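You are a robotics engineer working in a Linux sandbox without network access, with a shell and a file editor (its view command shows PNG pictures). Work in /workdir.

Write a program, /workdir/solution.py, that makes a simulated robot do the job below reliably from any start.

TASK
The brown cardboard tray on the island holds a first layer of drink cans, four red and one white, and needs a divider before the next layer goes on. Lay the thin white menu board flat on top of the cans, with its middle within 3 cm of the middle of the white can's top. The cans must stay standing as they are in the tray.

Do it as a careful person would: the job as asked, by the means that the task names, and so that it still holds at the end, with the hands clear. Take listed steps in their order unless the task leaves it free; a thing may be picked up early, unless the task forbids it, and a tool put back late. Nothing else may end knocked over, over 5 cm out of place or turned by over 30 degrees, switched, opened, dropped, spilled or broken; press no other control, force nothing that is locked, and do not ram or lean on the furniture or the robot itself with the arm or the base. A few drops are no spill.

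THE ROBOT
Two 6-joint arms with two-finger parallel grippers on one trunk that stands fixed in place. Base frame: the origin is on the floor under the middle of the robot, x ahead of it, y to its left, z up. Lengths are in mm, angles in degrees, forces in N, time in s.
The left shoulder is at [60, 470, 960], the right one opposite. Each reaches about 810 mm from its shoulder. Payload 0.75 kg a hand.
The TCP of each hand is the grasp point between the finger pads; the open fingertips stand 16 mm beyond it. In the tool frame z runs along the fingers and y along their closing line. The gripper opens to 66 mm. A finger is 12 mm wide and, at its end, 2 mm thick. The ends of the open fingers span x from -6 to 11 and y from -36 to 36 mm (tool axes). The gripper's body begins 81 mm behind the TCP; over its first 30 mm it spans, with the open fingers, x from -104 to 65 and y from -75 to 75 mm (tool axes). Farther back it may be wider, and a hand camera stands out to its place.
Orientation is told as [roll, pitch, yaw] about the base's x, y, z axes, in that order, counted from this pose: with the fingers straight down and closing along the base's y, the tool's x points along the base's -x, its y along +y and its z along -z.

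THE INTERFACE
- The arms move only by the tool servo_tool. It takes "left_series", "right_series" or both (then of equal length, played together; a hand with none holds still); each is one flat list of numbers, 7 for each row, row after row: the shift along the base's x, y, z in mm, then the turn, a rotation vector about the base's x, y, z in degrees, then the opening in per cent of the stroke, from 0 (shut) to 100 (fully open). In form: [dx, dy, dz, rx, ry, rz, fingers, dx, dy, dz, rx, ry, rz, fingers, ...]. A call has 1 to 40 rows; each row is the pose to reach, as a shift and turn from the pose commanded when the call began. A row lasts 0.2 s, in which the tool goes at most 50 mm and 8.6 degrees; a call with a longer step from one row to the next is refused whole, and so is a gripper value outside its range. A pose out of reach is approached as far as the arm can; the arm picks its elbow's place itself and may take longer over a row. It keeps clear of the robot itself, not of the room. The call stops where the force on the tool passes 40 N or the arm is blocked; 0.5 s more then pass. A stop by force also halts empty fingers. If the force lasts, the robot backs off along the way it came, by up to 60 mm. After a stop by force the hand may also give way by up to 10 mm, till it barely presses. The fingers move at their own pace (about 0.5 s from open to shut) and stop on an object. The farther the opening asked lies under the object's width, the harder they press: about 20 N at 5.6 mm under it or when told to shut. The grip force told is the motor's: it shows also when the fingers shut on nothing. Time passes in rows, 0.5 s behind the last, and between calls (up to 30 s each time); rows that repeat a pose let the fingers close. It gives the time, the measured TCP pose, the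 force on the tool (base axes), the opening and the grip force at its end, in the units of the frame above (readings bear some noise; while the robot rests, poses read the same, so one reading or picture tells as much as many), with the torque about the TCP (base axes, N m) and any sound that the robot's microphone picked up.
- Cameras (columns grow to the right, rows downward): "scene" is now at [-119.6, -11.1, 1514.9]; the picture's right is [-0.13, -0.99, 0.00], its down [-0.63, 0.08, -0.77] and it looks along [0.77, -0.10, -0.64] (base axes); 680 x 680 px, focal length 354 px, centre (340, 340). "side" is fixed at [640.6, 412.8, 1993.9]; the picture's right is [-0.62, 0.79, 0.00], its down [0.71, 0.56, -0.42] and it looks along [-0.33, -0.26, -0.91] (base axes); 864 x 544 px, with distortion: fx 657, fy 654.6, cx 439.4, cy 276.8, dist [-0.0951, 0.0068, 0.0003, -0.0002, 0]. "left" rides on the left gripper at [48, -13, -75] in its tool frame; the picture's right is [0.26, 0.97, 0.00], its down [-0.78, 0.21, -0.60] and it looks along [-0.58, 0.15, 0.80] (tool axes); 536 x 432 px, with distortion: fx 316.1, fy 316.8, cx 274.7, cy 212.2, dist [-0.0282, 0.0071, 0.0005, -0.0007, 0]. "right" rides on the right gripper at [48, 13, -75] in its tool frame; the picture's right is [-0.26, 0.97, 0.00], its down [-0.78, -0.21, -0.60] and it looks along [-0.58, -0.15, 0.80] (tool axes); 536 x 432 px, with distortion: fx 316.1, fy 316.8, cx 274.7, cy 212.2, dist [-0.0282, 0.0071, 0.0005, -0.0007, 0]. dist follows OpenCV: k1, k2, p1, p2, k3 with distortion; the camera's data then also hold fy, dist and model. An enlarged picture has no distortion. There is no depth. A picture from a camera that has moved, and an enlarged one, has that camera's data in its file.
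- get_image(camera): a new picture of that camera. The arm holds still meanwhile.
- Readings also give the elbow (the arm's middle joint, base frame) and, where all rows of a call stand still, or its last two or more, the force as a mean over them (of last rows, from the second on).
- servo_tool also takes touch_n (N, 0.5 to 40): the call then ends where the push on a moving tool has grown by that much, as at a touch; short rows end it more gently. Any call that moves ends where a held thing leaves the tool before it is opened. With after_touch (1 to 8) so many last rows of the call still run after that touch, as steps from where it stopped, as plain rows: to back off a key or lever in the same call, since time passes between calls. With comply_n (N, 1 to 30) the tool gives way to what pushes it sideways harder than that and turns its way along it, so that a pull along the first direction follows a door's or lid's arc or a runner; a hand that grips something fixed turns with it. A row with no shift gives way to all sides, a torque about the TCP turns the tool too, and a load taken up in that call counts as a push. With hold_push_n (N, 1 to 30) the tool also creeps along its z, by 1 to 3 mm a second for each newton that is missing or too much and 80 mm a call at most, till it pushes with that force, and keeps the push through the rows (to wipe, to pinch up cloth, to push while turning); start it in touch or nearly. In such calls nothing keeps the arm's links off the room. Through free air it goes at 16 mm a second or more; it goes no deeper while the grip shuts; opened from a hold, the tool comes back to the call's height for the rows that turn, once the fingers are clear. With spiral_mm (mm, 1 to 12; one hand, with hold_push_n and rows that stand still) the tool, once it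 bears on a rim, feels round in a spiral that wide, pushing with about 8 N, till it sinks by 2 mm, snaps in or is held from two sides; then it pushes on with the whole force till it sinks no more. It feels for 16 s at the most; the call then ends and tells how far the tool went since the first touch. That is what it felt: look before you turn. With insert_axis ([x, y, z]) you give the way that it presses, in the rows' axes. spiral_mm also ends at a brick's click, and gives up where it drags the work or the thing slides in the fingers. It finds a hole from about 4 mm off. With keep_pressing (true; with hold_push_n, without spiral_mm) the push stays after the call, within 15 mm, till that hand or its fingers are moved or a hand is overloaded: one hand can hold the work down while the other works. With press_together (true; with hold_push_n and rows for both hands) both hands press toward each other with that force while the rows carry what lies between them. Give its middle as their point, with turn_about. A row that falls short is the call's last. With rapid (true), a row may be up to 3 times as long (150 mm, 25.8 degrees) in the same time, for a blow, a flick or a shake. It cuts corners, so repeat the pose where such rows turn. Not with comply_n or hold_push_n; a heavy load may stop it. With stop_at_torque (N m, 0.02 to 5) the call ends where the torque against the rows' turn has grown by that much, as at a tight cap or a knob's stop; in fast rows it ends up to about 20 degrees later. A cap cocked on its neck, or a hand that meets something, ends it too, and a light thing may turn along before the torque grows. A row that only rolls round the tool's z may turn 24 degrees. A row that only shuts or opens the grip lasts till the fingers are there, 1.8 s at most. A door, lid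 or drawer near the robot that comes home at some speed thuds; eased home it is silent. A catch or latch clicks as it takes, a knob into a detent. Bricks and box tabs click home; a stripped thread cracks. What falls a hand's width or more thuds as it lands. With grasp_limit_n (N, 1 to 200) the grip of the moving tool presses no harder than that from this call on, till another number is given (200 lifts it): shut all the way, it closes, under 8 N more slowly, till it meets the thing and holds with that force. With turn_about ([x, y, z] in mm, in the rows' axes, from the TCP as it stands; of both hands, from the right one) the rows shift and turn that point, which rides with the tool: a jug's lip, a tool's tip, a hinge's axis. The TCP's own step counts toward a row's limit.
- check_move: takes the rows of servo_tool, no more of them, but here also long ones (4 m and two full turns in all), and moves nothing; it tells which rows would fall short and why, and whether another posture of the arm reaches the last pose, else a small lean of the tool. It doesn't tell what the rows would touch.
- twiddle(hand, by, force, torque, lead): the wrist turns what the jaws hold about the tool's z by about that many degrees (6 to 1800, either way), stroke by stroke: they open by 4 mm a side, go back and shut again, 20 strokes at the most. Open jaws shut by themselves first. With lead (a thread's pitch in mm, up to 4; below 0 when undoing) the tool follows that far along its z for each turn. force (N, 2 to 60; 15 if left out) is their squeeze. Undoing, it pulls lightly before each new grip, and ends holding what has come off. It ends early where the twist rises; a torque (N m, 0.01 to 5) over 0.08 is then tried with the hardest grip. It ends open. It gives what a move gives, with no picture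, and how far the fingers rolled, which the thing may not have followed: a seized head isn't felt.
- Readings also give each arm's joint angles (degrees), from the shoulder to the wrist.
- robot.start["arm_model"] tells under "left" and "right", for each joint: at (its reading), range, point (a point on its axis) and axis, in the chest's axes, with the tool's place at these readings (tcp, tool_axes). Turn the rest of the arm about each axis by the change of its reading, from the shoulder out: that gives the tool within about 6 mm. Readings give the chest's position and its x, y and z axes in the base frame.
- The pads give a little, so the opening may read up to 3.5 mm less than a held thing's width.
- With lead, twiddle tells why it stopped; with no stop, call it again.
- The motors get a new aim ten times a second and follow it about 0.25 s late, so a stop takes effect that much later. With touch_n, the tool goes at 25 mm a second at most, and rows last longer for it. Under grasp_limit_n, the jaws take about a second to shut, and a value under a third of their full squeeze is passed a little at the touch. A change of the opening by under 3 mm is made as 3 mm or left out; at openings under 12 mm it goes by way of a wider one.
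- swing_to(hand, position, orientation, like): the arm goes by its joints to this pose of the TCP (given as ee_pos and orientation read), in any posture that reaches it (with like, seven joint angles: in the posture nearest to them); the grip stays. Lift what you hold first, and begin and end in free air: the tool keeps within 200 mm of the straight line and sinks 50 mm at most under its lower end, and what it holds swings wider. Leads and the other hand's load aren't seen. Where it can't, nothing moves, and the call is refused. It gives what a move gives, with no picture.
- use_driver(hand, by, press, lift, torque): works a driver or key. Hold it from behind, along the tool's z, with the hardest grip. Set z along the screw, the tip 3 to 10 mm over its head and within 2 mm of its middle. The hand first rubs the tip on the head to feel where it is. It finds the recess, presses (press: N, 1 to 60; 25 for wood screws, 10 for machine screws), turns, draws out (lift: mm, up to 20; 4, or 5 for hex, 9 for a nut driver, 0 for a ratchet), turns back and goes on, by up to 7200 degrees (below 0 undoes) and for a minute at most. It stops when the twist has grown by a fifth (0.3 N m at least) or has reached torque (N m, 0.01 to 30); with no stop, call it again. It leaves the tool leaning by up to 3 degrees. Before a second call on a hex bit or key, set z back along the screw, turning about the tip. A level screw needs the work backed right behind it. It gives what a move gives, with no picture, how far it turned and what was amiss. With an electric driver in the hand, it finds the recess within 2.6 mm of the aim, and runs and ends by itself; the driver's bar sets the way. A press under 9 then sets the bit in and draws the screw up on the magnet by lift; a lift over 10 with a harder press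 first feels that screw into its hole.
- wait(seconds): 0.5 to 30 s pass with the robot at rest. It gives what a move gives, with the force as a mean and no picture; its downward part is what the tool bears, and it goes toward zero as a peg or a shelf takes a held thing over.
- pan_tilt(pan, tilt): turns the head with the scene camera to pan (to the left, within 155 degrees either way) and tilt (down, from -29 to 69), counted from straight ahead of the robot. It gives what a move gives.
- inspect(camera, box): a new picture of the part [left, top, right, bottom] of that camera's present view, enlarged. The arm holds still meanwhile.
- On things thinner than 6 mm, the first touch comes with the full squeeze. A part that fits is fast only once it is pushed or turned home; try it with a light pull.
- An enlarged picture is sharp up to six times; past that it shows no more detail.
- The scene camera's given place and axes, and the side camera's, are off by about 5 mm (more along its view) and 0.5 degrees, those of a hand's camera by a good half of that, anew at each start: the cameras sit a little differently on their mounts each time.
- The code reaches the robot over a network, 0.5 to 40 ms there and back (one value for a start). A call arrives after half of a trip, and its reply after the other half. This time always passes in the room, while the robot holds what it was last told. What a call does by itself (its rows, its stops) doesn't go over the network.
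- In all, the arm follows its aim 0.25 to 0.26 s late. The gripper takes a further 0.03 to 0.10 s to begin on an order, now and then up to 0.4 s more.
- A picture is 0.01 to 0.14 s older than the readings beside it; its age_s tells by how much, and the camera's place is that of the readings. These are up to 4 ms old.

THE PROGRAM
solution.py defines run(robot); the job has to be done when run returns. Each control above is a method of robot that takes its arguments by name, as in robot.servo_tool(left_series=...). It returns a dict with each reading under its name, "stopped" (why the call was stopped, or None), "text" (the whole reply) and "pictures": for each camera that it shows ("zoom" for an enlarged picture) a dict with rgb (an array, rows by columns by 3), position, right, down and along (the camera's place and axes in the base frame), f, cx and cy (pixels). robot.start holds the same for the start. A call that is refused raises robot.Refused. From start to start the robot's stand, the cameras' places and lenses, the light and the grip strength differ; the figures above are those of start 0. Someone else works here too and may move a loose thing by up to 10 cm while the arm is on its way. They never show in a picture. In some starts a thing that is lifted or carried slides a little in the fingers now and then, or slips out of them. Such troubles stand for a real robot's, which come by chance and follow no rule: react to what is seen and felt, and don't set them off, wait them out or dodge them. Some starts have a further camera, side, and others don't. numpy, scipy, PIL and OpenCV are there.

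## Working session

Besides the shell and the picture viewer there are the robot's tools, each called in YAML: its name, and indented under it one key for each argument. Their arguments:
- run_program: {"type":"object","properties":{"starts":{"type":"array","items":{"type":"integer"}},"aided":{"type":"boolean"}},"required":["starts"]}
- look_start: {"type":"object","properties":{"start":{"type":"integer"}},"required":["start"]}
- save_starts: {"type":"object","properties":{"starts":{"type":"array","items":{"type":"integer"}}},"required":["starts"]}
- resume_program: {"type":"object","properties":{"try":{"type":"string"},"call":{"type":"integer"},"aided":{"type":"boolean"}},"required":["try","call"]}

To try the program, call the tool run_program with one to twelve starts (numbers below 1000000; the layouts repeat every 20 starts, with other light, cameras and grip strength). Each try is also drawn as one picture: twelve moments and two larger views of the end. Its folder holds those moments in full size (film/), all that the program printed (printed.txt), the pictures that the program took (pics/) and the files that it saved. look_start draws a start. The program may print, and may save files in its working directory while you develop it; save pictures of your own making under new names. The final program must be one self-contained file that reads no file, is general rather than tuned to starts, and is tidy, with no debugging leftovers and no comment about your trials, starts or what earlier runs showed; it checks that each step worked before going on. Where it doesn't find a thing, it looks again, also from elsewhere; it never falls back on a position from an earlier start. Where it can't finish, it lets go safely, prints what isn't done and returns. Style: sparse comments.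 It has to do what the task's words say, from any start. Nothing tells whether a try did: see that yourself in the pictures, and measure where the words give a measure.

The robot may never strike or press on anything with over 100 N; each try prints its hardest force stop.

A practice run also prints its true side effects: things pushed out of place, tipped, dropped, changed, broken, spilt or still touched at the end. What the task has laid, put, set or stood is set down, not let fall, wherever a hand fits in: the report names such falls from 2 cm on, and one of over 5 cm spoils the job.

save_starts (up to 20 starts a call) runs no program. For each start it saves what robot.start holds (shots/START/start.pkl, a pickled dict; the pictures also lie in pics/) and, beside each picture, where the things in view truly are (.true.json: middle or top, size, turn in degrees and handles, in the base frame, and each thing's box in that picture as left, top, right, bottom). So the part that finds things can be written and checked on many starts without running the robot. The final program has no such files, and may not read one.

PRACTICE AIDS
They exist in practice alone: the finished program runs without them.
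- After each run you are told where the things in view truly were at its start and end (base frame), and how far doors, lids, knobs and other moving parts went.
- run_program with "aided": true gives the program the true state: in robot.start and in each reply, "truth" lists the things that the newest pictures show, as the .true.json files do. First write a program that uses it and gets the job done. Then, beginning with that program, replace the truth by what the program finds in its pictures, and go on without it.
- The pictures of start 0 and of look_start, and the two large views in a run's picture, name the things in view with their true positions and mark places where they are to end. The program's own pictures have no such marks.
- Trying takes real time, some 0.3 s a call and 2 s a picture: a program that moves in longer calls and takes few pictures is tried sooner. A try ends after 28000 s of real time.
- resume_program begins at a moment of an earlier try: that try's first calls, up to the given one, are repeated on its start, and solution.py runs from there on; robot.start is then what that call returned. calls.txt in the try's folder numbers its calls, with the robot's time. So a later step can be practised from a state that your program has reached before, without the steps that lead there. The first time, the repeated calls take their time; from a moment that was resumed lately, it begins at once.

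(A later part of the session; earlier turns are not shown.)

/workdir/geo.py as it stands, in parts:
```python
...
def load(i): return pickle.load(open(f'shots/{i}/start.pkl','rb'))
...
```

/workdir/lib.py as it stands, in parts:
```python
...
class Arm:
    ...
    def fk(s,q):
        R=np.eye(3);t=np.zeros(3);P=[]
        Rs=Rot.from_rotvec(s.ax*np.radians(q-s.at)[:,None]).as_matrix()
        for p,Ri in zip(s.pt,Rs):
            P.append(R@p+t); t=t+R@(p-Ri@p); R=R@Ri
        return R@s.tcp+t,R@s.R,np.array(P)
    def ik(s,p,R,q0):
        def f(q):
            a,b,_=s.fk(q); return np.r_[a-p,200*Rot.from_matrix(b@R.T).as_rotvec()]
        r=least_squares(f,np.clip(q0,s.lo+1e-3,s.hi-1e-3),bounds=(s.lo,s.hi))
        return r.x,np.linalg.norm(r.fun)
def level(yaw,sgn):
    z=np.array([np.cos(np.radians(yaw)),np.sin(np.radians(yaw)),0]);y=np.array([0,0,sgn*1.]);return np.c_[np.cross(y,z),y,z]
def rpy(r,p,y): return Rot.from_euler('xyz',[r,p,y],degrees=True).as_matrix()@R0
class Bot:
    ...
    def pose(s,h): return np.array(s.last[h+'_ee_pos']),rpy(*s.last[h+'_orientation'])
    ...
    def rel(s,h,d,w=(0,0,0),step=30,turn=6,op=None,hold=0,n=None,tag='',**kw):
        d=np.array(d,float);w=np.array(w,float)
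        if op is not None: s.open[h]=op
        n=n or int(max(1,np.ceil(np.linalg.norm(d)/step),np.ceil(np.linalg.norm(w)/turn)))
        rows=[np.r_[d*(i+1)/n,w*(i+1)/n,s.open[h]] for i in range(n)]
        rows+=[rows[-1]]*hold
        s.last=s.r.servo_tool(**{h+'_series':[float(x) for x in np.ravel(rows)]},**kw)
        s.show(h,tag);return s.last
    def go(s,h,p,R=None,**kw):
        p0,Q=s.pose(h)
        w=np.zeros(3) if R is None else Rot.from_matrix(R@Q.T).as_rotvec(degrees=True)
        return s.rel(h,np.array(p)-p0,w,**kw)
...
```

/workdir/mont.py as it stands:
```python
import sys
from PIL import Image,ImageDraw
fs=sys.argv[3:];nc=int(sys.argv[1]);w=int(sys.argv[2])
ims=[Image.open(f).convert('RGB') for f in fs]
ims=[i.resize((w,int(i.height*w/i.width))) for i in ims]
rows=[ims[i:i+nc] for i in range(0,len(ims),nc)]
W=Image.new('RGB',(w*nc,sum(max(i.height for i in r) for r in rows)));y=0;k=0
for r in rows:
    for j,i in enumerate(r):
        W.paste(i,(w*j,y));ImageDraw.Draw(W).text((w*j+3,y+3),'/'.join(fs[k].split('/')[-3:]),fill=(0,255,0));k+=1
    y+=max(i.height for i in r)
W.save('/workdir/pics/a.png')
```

View /workdir/pics/a.png

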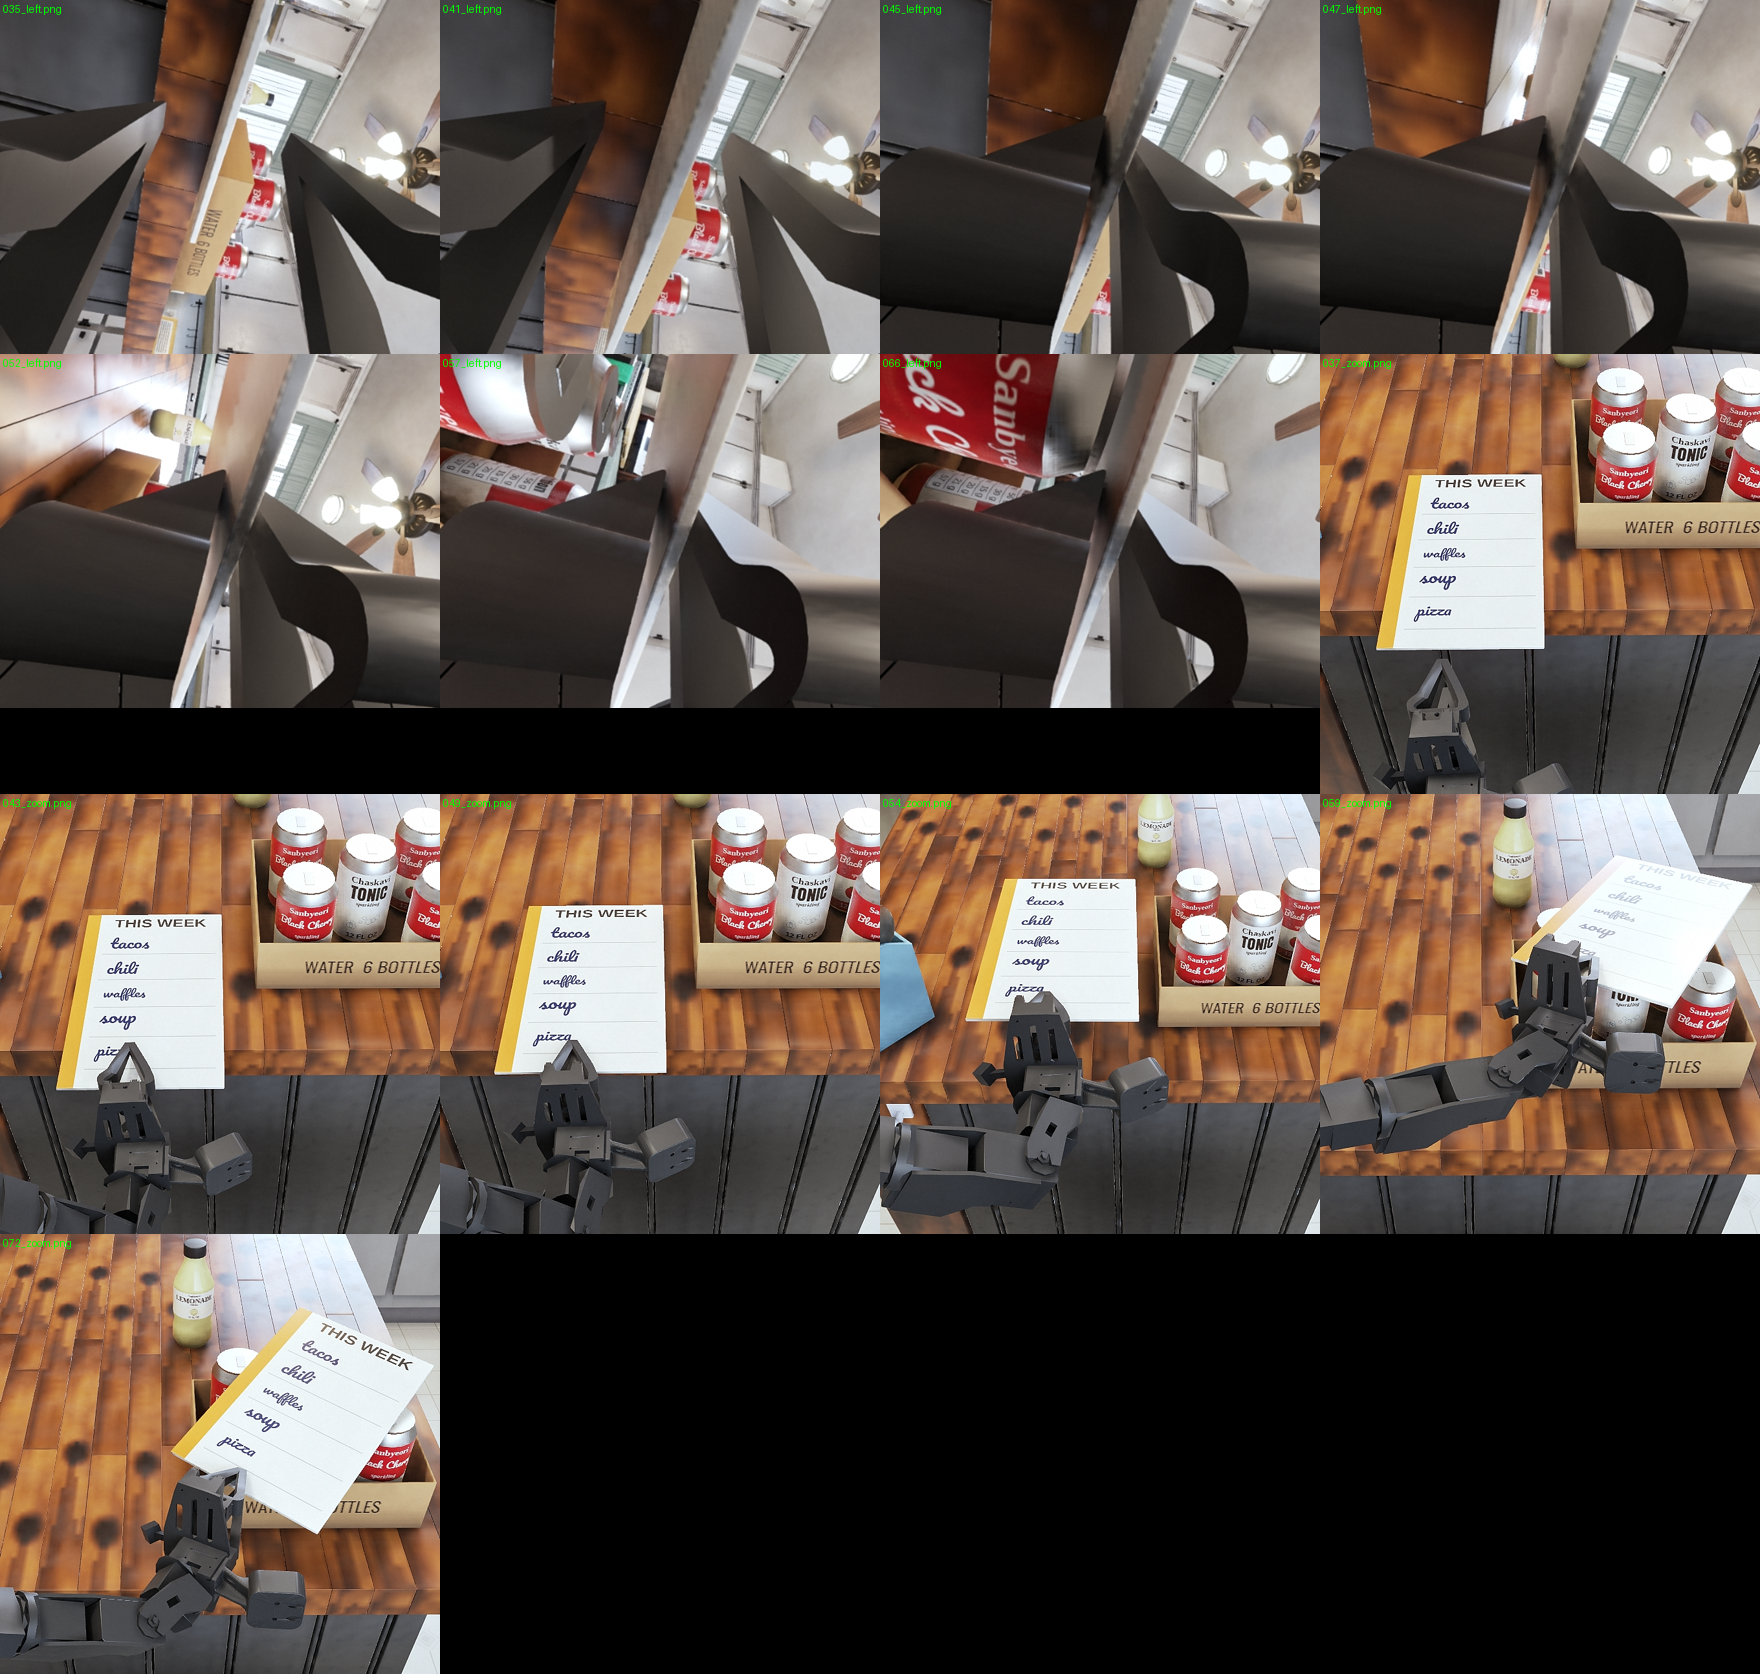

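```bash
cd /workdir; cat > exp.py <<'E'
def run(robot):
    b=Bot(robot);h='left'
    A=Arm(robot.start,h)
    b.show=lambda *a:None
    b.go('right',[300,-470,1180],tag='park')
    p,R=b.pose(h); qc=b.q(h)
    log=[]
    def to(p1,R1,step=25):
        nonlocal p,R,qc
        b.rel(h,np.array(p1)-p,Rot.from_matrix(R1@R.T).as_rotvec(degrees=True),step=step)
        p,R=np.array(p1,float),R1
        q0=qc
        qc,e=A.ik(p,R,b.q(h))
        log.append((qc-q0,b.q(h)-qc,b.pose(h)[0]-p,qc))
    to([300,400,1200],rpy(0,0,0))
    to([330,150,1150],rpy(0,-25,-45))
    q,e=A.ik([250,83,1100],level(0,1),np.array([83,36,110,-96,86,56.]))
    q0=qc.copy()
    for t in np.linspace(0,1,6)[1:]: to(*A.fk(q0+(q-q0)*t)[:2])
    rng=np.random.default_rng(0)
    for i in range(30):
        c=np.array([300,50,1130]) if i<15 else np.array([400,-50,1160])
        to(c+rng.uniform(-25,25,3),Rot.from_rotvec(rng.uniform(-5,5,3),degrees=True).as_matrix()@level(0 if i<15 else -20,1),step=10)
    pickle.dump(log,open('log.pkl','wb'))
E
cat lib.py exp.py > solution.py
```

```text
(no output)
```

run_program:
  starts: [3,25]

```text
start 3: the program ran to its end; ended at 62 s after 38 calls; force stops 0; side effects: none; picture: runs/005_start3/film.png
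truly, at the start (base frame, mm): magnetic menu board middle [460.0, 130.0, 922.0], turned -90.0 degrees; soda can middle [440.0, -120.0, 985.0], turned -90.0 degrees; soda can middle [385.0, -45.0, 985.0], turned -90.0 degrees; soda can middle [385.0, -195.0, 985.0], turned -90.0 degrees; spoon middle [344.0, 335.0, 1021.0], turned -132.0 degrees; spoon middle [352.0, 345.0, 1020.0], turned -132.0 degrees; cardboard tray middle [440.0, -120.0, 955.0], turned -90.0 degrees; spoon middle [384.0, 380.0, 1015.0], turned -132.0 degrees; soda can middle [495.0, -45.0, 985.0], turned -90.0 degrees; soda can middle [495.0, -195.0, 985.0], turned -90.0 degrees; spoon middle [389.0, 385.0, 1016.0], turned -132.0 degrees; fork middle [322.0, 395.0, 1015.0], turned 48.0 degrees; fork middle [325.0, 399.0, 1015.0], turned 48.0 degrees; cutlery caddy middle [355.0, 390.0, 994.0], turned -42.0 degrees; fork middle [358.0, 436.0, 1020.0], turned 48.0 degrees
truly, at the end (base frame, mm): magnetic menu board middle [460.0, 130.0, 922.0], turned -90.0 degrees; soda can middle [440.0, -120.0, 985.0], turned -90.0 degrees; soda can middle [385.0, -45.0, 985.0], turned -90.0 degrees; soda can middle [495.0, -45.0, 985.0], turned -90.0 degrees; cardboard tray middle [440.0, -120.0, 955.0], turned -90.0 degrees; soda can middle [385.0, -195.0, 985.0], turned -90.0 degrees; soda can middle [495.0, -195.0, 985.0], turned -90.0 degrees; lemonade bottle middle [750.0, 0.0, 997.0], turned -90.0 degrees; spoon middle [344.0, 335.0, 1021.0], turned -132.0 degrees; island top near drawer middle [522.0, -95.0, 790.0], slid to 0.0 (shut 0.0, open 390.0); spoon middle [352.0, 345.0, 1020.0], turned -132.0 degrees; spoon middle [384.0, 380.0, 1015.0], turned -132.0 degrees; spoon middle [389.0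, 385.0, 1016.0], turned -132.0 degrees
truly, parts that move: island top near drawer slides from 0 (shut) to 390 (open) mm: 0 at the start, 0 to 0 on the way, 0 at the end

start 25: the program ran to its end; ended at 61 s after 38 calls; force stops 0; side effects: none; picture: runs/005_start25/film.png
truly, at the start (base frame, mm): magnetic menu board middle [560.0, 180.0, 922.0], turned -90.0 degrees; soda can middle [540.0, -70.0, 985.0], turned -90.0 degrees; soda can middle [485.0, -145.0, 985.0], turned -90.0 degrees; soda can middle [485.0, 5.0, 985.0], turned -90.0 degrees; fork middle [458.0, 486.0, 1020.0], turned 48.0 degrees; fork middle [466.0, 494.0, 1020.0], turned 47.0 degrees; fork middle [425.0, 449.0, 1015.0], turned 48.0 degrees; fork middle [422.0, 445.0, 1015.0], turned 48.0 degrees; cardboard tray middle [540.0, -70.0, 955.0], turned -90.0 degrees; cutlery caddy middle [455.0, 440.0, 994.0], turned -42.0 degrees; soda can middle [595.0, -145.0, 985.0], turned -90.0 degrees; spoon middle [489.0, 435.0, 1016.0], turned -132.0 degrees; spoon middle [484.0, 430.0, 1015.0], turned -132.0 degrees; spoon middle [452.0, 395.0, 1020.0], turned -132.0 degrees; spoon middle [444.0, 385.0, 1021.0], turned -132.0 degrees; soda can middle [595.0, 5.0, 985.0], turned -90.0 degrees
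truly, at the end (base frame, mm): magnetic menu board middle [560.0, 180.0, 922.0], turned -90.0 degrees; soda can middle [540.0, -70.0, 985.0], turned -90.0 degrees; soda can middle [485.0, 5.0, 985.0], turned -90.0 degrees; soda can middle [485.0, -145.0, 985.0], turned -90.0 degrees; cardboard tray middle [540.0, -70.0, 955.0], turned -90.0 degrees; soda can middle [595.0, 5.0, 985.0], turned -90.0 degrees; soda can middle [595.0, -145.0, 985.0], turned -90.0 degrees; island top near drawer middle [622.0, -45.0, 790.0], slid to 0.0 (shut 0.0, open 390.0); spoon middle [444.0, 385.0, 1021.0], turned -132.0 degrees
truly, parts that move: island top near drawer slides from 0 (shut) to 390 (open) mm: 0 at the start, 0 to 0 on the way, 0 at the end
```

```bash
cd /workdir; python3 - <<'E'
import pickle,numpy as np
import matplotlib
E
python3 - <<'E'
import pickle,numpy as np
np.set_printoptions(precision=1,suppress=True,linewidth=160)
for r in ('005_start3','005_start25'):
    L=pickle.load(open(f'/workdir/runs/{r}/log.pkl','rb'))
    D=np.array([l[0] for l in L]);E=np.array([l[1] for l in L]);P=np.array([l[2] for l in L])
    print(r,'pos err mean',P[7:].mean(0),'sd',P[7:].std(0))
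    for j in range(6):
        up=E[7:,j][D[7:,j]>1.5];dn=E[7:,j][D[7:,j]<-1.5]
        print(j,'up %.2f±%.2f  down %.2f±%.2f'%(up.mean(),up.std(),dn.mean(),dn.std()))
    print(np.c_[D,E,P][:7])
E
```

```text
005_start3 pos err mean [-0.7 -1.3 -8.5] sd [2.3 3.5 8.3]
0 up -0.20±0.13  down 0.21±0.12
1 up -1.12±0.28  down 1.17±0.29
2 up -0.23±0.22  down 0.86±0.24
3 up 1.77±0.67  down 2.07±0.51
4 up -1.28±0.19  down -0.52±0.16
5 up -2.28±0.45  down -2.00±0.58
[[-43.3 -26.5  22.3  -0.1   3.6 -43.4  -0.7   1.5  -1.2   0.7   0.7  -0.1   5.7  -0.8  -1.3]
 [ 34.8  11.4   2.1  -2.6 -38.3 -10.3  -1.   -0.6   0.3   1.3   1.   -0.7  -1.8   6.    0.8]
 [  8.1   3.1   5.1 -17.3   2.6   4.4  -0.6  -0.9  -0.4   1.5   0.   -1.3  -1.1   1.4   7. ]
 [  8.1   3.1   5.1 -17.3   2.6   4.4  -0.7  -1.1  -0.4   1.7  -0.3  -1.4  -0.9   1.3   5.5]
 [  8.1   3.1   5.1 -17.3   2.6   4.4  -0.4  -1.3  -0.2   1.5  -0.4  -1.6  -1.4   2.1   4.9]
 [  8.1   3.1   5.1 -17.3   2.6   4.4  -0.2  -1.5  -0.3   1.7  -0.9  -1.9  -0.5   1.9   4.9]
 [  8.1   3.1   5.1 -17.3   2.6   4.4   0.1  -1.5   0.    1.4  -1.   -1.9  -0.1   2.5   4.5]]
005_start25 pos err mean [ -0.4  -4.1 -12.4] sd [2.2 3.2 7.7]
0 up -0.15±0.08  down 0.23±0.13
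1 up -0.03±0.22  down 2.03±0.22
2 up 0.18±0.38  down 1.13±0.29
3 up -0.75±0.25  down -0.07±0.23
4 up -0.70±0.25  down -0.06±0.18
5 up 0.05±0.38  down 0.48±0.36
[[ 64.9  -0.6 -10.    0.1   9.2  64.7   0.1  -0.3   0.3  -0.5   0.1  -0.1  -1.6   1.5  -0.2]
 [ 34.8  11.4   2.1  -2.6 -38.3 -10.2   0.4  -0.    0.3  -0.8   0.5   1.   -1.3   1.4  -2.6]
 [  8.1   3.1   5.1 -17.3   2.6   4.4   0.5  -0.   -0.3  -0.5  -0.    0.6  -0.6  -2.2   2.3]
 [  8.1   3.1   5.1 -17.3   2.6   4.4   0.4  -0.3  -0.1  -0.2  -0.    0.3  -1.8  -1.5   2.8]
 [  8.1   3.1   5.1 -17.3   2.6   4.4   0.2  -0.3  -0.2   0.2   0.1  -0.4  -1.7  -0.6   2.3]
 [  8.1   3.1   5.1 -17.3   2.6   4.4   0.2  -0.1  -0.1   0.1   0.   -0.4  -1.2  -0.9   0.8]
 [  8.1   3.1   5.1 -17.3   2.6   4.4  -0.   -0.4   0.1   0.2  -0.5  -0.8   0.5   0.4   0.7]]Traceback (most recent call last):
  File "<stdin>", line 2, in <module>
ModuleNotFoundError: No module named 'matplotlib'
```

```bash
cd /workdir/runs/004_start0/pics; python3 /workdir/mont.py 2 864 036_side.png 037_zoom.png 067_side.png 054_zoom.png
```

```text
(no output)
```

View /workdir/pics/a.png

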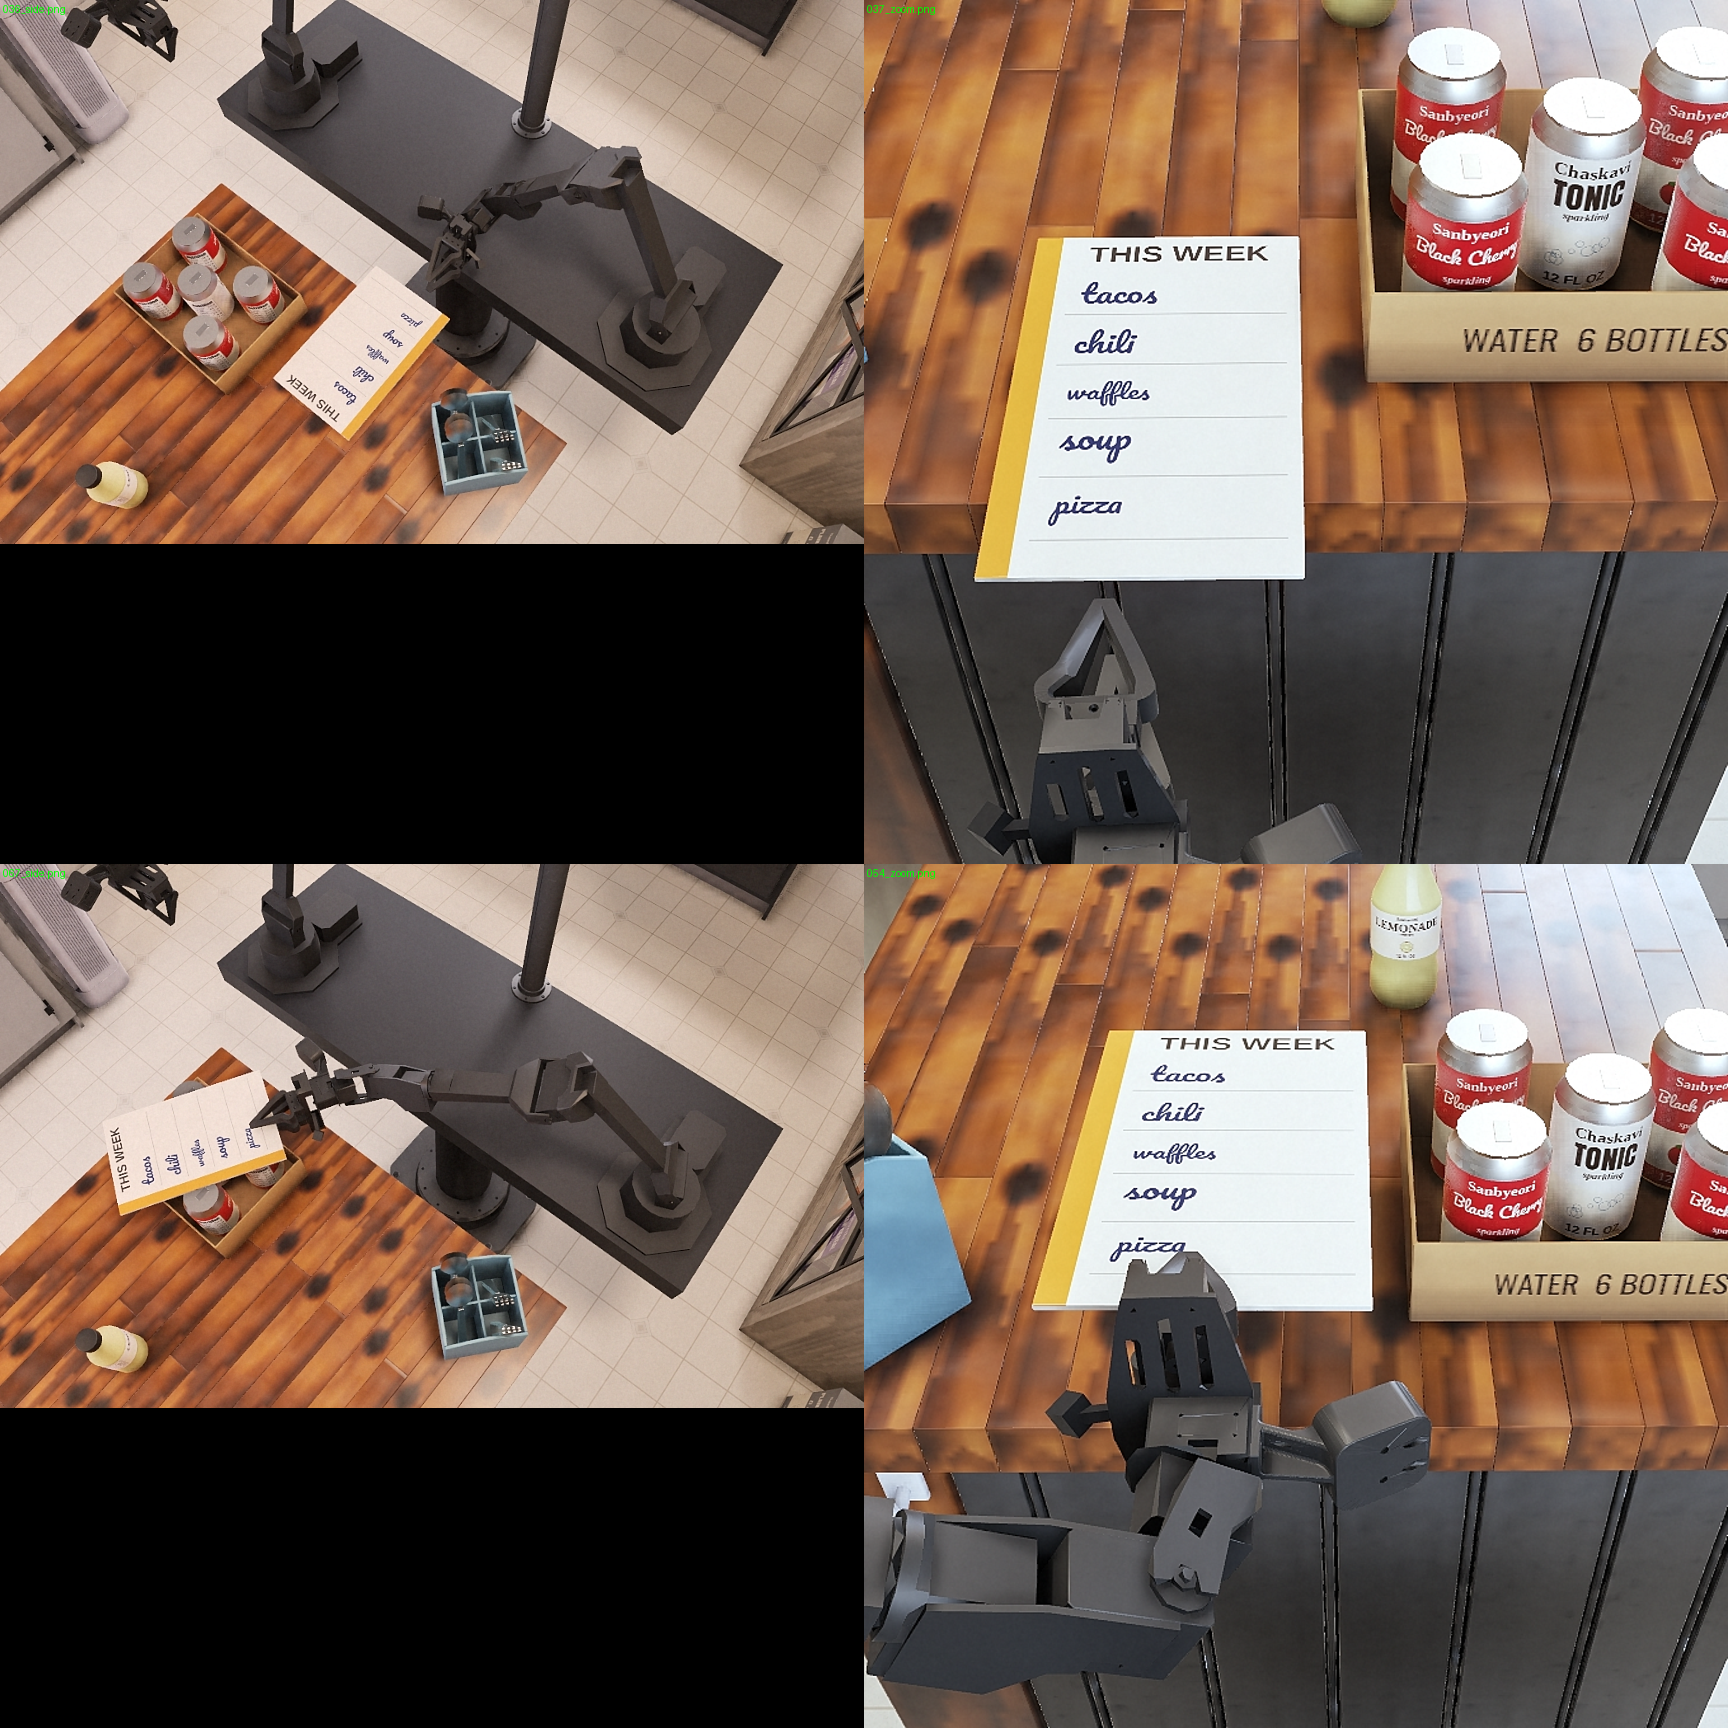

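```bash
mkdir -p /workdir/dev; cd /workdir; cat > dev/arm.py <<'E'
import pickle
import numpy as np, cv2
from scipy.spatial.transform import Rotation
np.set_printoptions(precision=1,suppress=True,linewidth=160)
UP = np.array([0.0, 0.0, 1.0])
SLACK = np.array([0.2, 1.05, 0.5, 0.25, 0.35, 0.2])
def turn(vector): return Rotation.from_rotvec(vector, degrees=True).as_matrix()
def turn_between(a, b): return Rotation.from_matrix(b @ a.T).as_rotvec(degrees=True)
def heading(yaw): return np.array([np.cos(np.radians(yaw)), np.sin(np.radians(yaw)), 0.0])
def tool_axes(roll, pitch, yaw):
    return Rotation.from_euler("xyz", [roll, pitch, yaw], degrees=True).as_matrix() @ np.diag([-1.0, 1.0, -1.0])
def level(yaw,sgn=1):
    z=heading(yaw);y=UP*sgn;return np.c_[np.cross(y,z),y,z]
class Arm:
    def __init__(self, robot, side):
        self.robot, self.side = robot, side
        model = robot.start["arm_model"][side]
        self.used = [i for i, (low, high) in enumerate(model["range"]) if high > low]
        chest = np.array(robot.start["chest position"])
        self.zero = np.array(model["at"])[self.used]
        self.low, self.high = np.array(model["range"])[self.used].T
        self.pivots = np.array(model["point"])[self.used] + chest
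        self.axes = np.array(model["axis"])[self.used]
        self.axes /= np.linalg.norm(self.axes, axis=1, keepdims=True)
        self.tool = np.array(model["tcp"]) + chest, Rotation.from_matrix(np.transpose(model["tool_axes"])).as_matrix()
        self.opening = 100.0
        self.strain = np.zeros(6)
        self.read(robot.start)
    def read(self, reply):
        self.reply=reply
        self.pos = np.array(reply[self.side + "_ee_pos"])
        self.rot = tool_axes(*reply[self.side + "_orientation"])
        self.width = reply[self.side + "_width"]
        self.force = np.array(reply[self.side + "_contact_force"])
        told = np.array(reply[self.side + "_joint angles"])[self.used]
        exact = self.solve(self.pos, self.rot, told, 0)
        self.q = told if exact is None or np.abs(exact - told).max() > 1 else exact
    def chain(self, q):
        rot, shift, pivots, axes = np.eye(3), np.zeros(3), [], []
        for pivot, axis, own in zip(self.pivots, self.axes, turn(self.axes * (q - self.zero)[:, None])):
            pivots.append(rot @ pivot + shift)
            axes.append(rot @ axis)
            shift = shift + rot @ (pivot - own @ pivot)
            rot = rot @ own
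        return rot @ self.tool[0] + shift, rot @ self.tool[1], np.array(pivots), np.array(axes)
    def solve(self, pos, rot, q, margin=3):
        for _ in range(40):
            here, axes_here, pivots, axes = self.chain(q)
            error = np.r_[pos - here, 3 * turn_between(axes_here, rot)]
            if np.linalg.norm(error) < 0.05:
                return q
            jacobian = np.c_[np.radians(np.cross(axes, here - pivots)), 3 * axes].T
            step = np.linalg.solve(jacobian.T @ jacobian + 0.01 * np.eye(6), jacobian.T @ error)
            q = np.clip(q + step / max(1, np.abs(step).max() / 25), self.low + margin, self.high - margin)
        return None
    def line(self, pos, rot, step, q=None):
        q = self.q if q is None else q
        start, axes = self.chain(q)[:2]
        spin = turn_between(axes, rot)
        count = int(max(1, np.ceil(max(np.linalg.norm(pos - start), 5 * np.linalg.norm(spin)) / step)))
        path = []
        for part in np.arange(1, count + 1) / count:
            q = self.solve(start + part * (pos - start), turn(part * spin) @ axes, q)
            if q is None:
                return None
            path.append(q)
        return path
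    def arc(self, goal, step=30, q=None):
        q = self.q if q is None else q
        for count in range(1, 300):
            path = np.linspace(q, goal, count + 1)
            if count>1 and np.abs(path[1]-path[0]).max()>step/4: continue
            poses = [self.chain(x)[:2] for x in path]
            if all(np.linalg.norm(b[0] - a[0]) <= step and 5 * np.linalg.norm(turn_between(a[1], b[1])) <= step for a, b in zip(poses, poses[1:])):
                break
        return list(path[1:])
    def follow(self, path, opening=None, **options):
        if opening is not None: self.opening = opening
        for first in range(0, len(path), 40):
            start, strain, last = self.q, self.strain, self.q
            origin = self.chain(start + SLACK * strain)
            rows = []
            for q in path[first:first + 40]:
                strain = np.clip(strain + (q - last) / 0.3, -1, 1)
                last = q
                pos, rot = self.chain(q + SLACK * strain)[:2]
                rows += [*(pos - origin[0]), *turn_between(origin[1], rot), self.opening]
            reply = self.robot.servo_tool(**{self.side + "_series": [float(x) for x in rows]}, **options)
            self.read(reply)
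            self.strain = np.clip(strain + (last - self.q) / SLACK * (np.abs(self.q-start)<0.15), -1, 1)
            if reply["stopped"]:
                self.strain = np.zeros(6)
                return False
        return True
    def move(self,pos,rot=None,step=25,tag='',**kw):
        pos=np.array(pos,float);rot=self.rot if rot is None else rot
        p=self.line(pos,rot,step)
        if p is None: raise RuntimeError('unreachable '+tag)
        ok=self.follow(p,**kw);self.show(tag,pos,rot);return ok
    def show(self,tag,pos=None,rot=None):
        l=self.reply;h=self.side
        print(tag,'t',l['time'],self.pos,'err',None if pos is None else np.r_[self.pos-pos,turn_between(rot,self.rot)],'F',self.force,'w',self.width,(l['stopped'] or '')[:90],[(t['centre'],t['yaw'],t['tilt']) for t in l.get('truth',[]) if 'menu' in t['name']],[v for k,v in l.items() if 'sound' in k or 'hear' in k])
E
cat > dev/exp.py <<'E'
def run(robot):
    L,Rt=Arm(robot,'left'),Arm(robot,'right')
    n=[0];first={}
    def look(tag):
        r=robot.inspect(camera='scene',box=BOX)
        T=r['truth']
        for t in T:
            if t['name'] in('fork','spoon','soda can'): continue
            f=first.setdefault(t['name'],t)
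            if 'menu' not in t['name'] and np.abs(np.subtract(f['centre'],t['centre'])).max()>4: print('MOVED',t)
        pickle.dump((tag,r['pictures']['zoom'],T,L.q,L.pos,L.rot,L.width),open('v%02d.pkl'%n[0],'wb'));n[0]+=1
        b=[t for t in T if 'menu' in t['name']][0]
        tr=[t for t in T if 'tray' in t['name']][0]
        print('LOOK',tag,b['centre'],b['yaw'],b['tilt'])
        return np.array(b['centre']),b['yaw']+90,np.array(tr['centre'])
    for t in robot.start['truth']:
        if 'menu' in t['name']: print('START',t['centre'],t['yaw'])
    Rt.move([300,-470,1190],tag='park');L.move([290,470,1200],tag='park',opening=0)
    robot.pan_tilt(pan=2,tilt=44)
    f=robot.start['pictures']['scene']['f'];k=f*0.43
    BOX=[int(340-k),int(340-k),int(340+k),int(340+k)]
    c,yaw,tray=look('first');edge=tray[0]-190
    for it in range(3):
        p=c+[-45,0,0]
        R=tool_axes(0,-30,np.degrees(np.arctan2(p[1]-470,p[0]-60)))
        if it==0: L.move([330,p[1]+100,1180],R,tag='a')
        L.move(p+[0,0,60],R,tag='hover')
        c2,yaw,tray=look('hover')
        if np.linalg.norm(c2-c)<5: break
        c=c2
    L.move(p+[0,0,28],R,step=8,tag='low')
    for i in range(8):
        z=L.pos[2];L.move(L.pos-[0,0,6],R,step=3,tag='down')
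        if L.pos[2]>z-2.5: break
    L.move(L.pos-[0,0,6],R,step=3,tag='press')
    d=np.array([edge-62+135-c[0],tray[1]+250-c[1],0])
    L.move(L.pos+d,R,step=10,tag='drag')
    L.move(L.pos+[0,0,60],R,step=10,tag='up')
    L.move([330,150,1080],R,tag='up')
    q=L.solve(np.array([edge-100,tray[1]+270,1040]),level(-12),np.array([83,36,110,-96,86,56.]))
    L.follow(L.arc(q),opening=80);L.show('swing')
    c,yaw,tray=look('dragged')
    G=level(yaw-12);g=c-heading(yaw)*108+[0,0,1]
    L.move(g-G[:,2]*65,G,step=15,tag='pre');L.move(g-G[:,2]*65,G,tag='pre')
    c2,yaw,tray=look('pre')
    L.move(g,G,step=10,tag='in');L.move(g,G,tag='in')
    L.follow([L.q]*4,opening=0);L.show('shut')
    look('shut')
    L.move(g+[0,0,30],G,step=8,tag='lift')
    L.move(g+[20,0,170],G,step=15,tag='lift')
    c2,yaw,tray=look('lifted')
    P=level(-22);t=np.r_[tray[:2],1050]-heading(-10)*108
    L.move(t+[0,0,35],P,step=15,tag='over');L.move(t+[0,0,35],P,tag='over')
    look('over')
    L.move(t+[0,0,8],P,step=5,tag='lower');L.move(t,P,step=3,tag='lower')
    look('down')
    L.follow([L.q]*4,opening=80);L.show('open')
    look('open')
    L.move(t-P[:,2]*30,P,step=6,tag='back')
    L.move(t-P[:,2]*75,P,step=10,tag='back')
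    look('back')
    L.move([250,250,1150],level(-22),tag='away')
    look('end')
E
cat dev/arm.py dev/exp.py > solution.py
```

```text
(no output)
```

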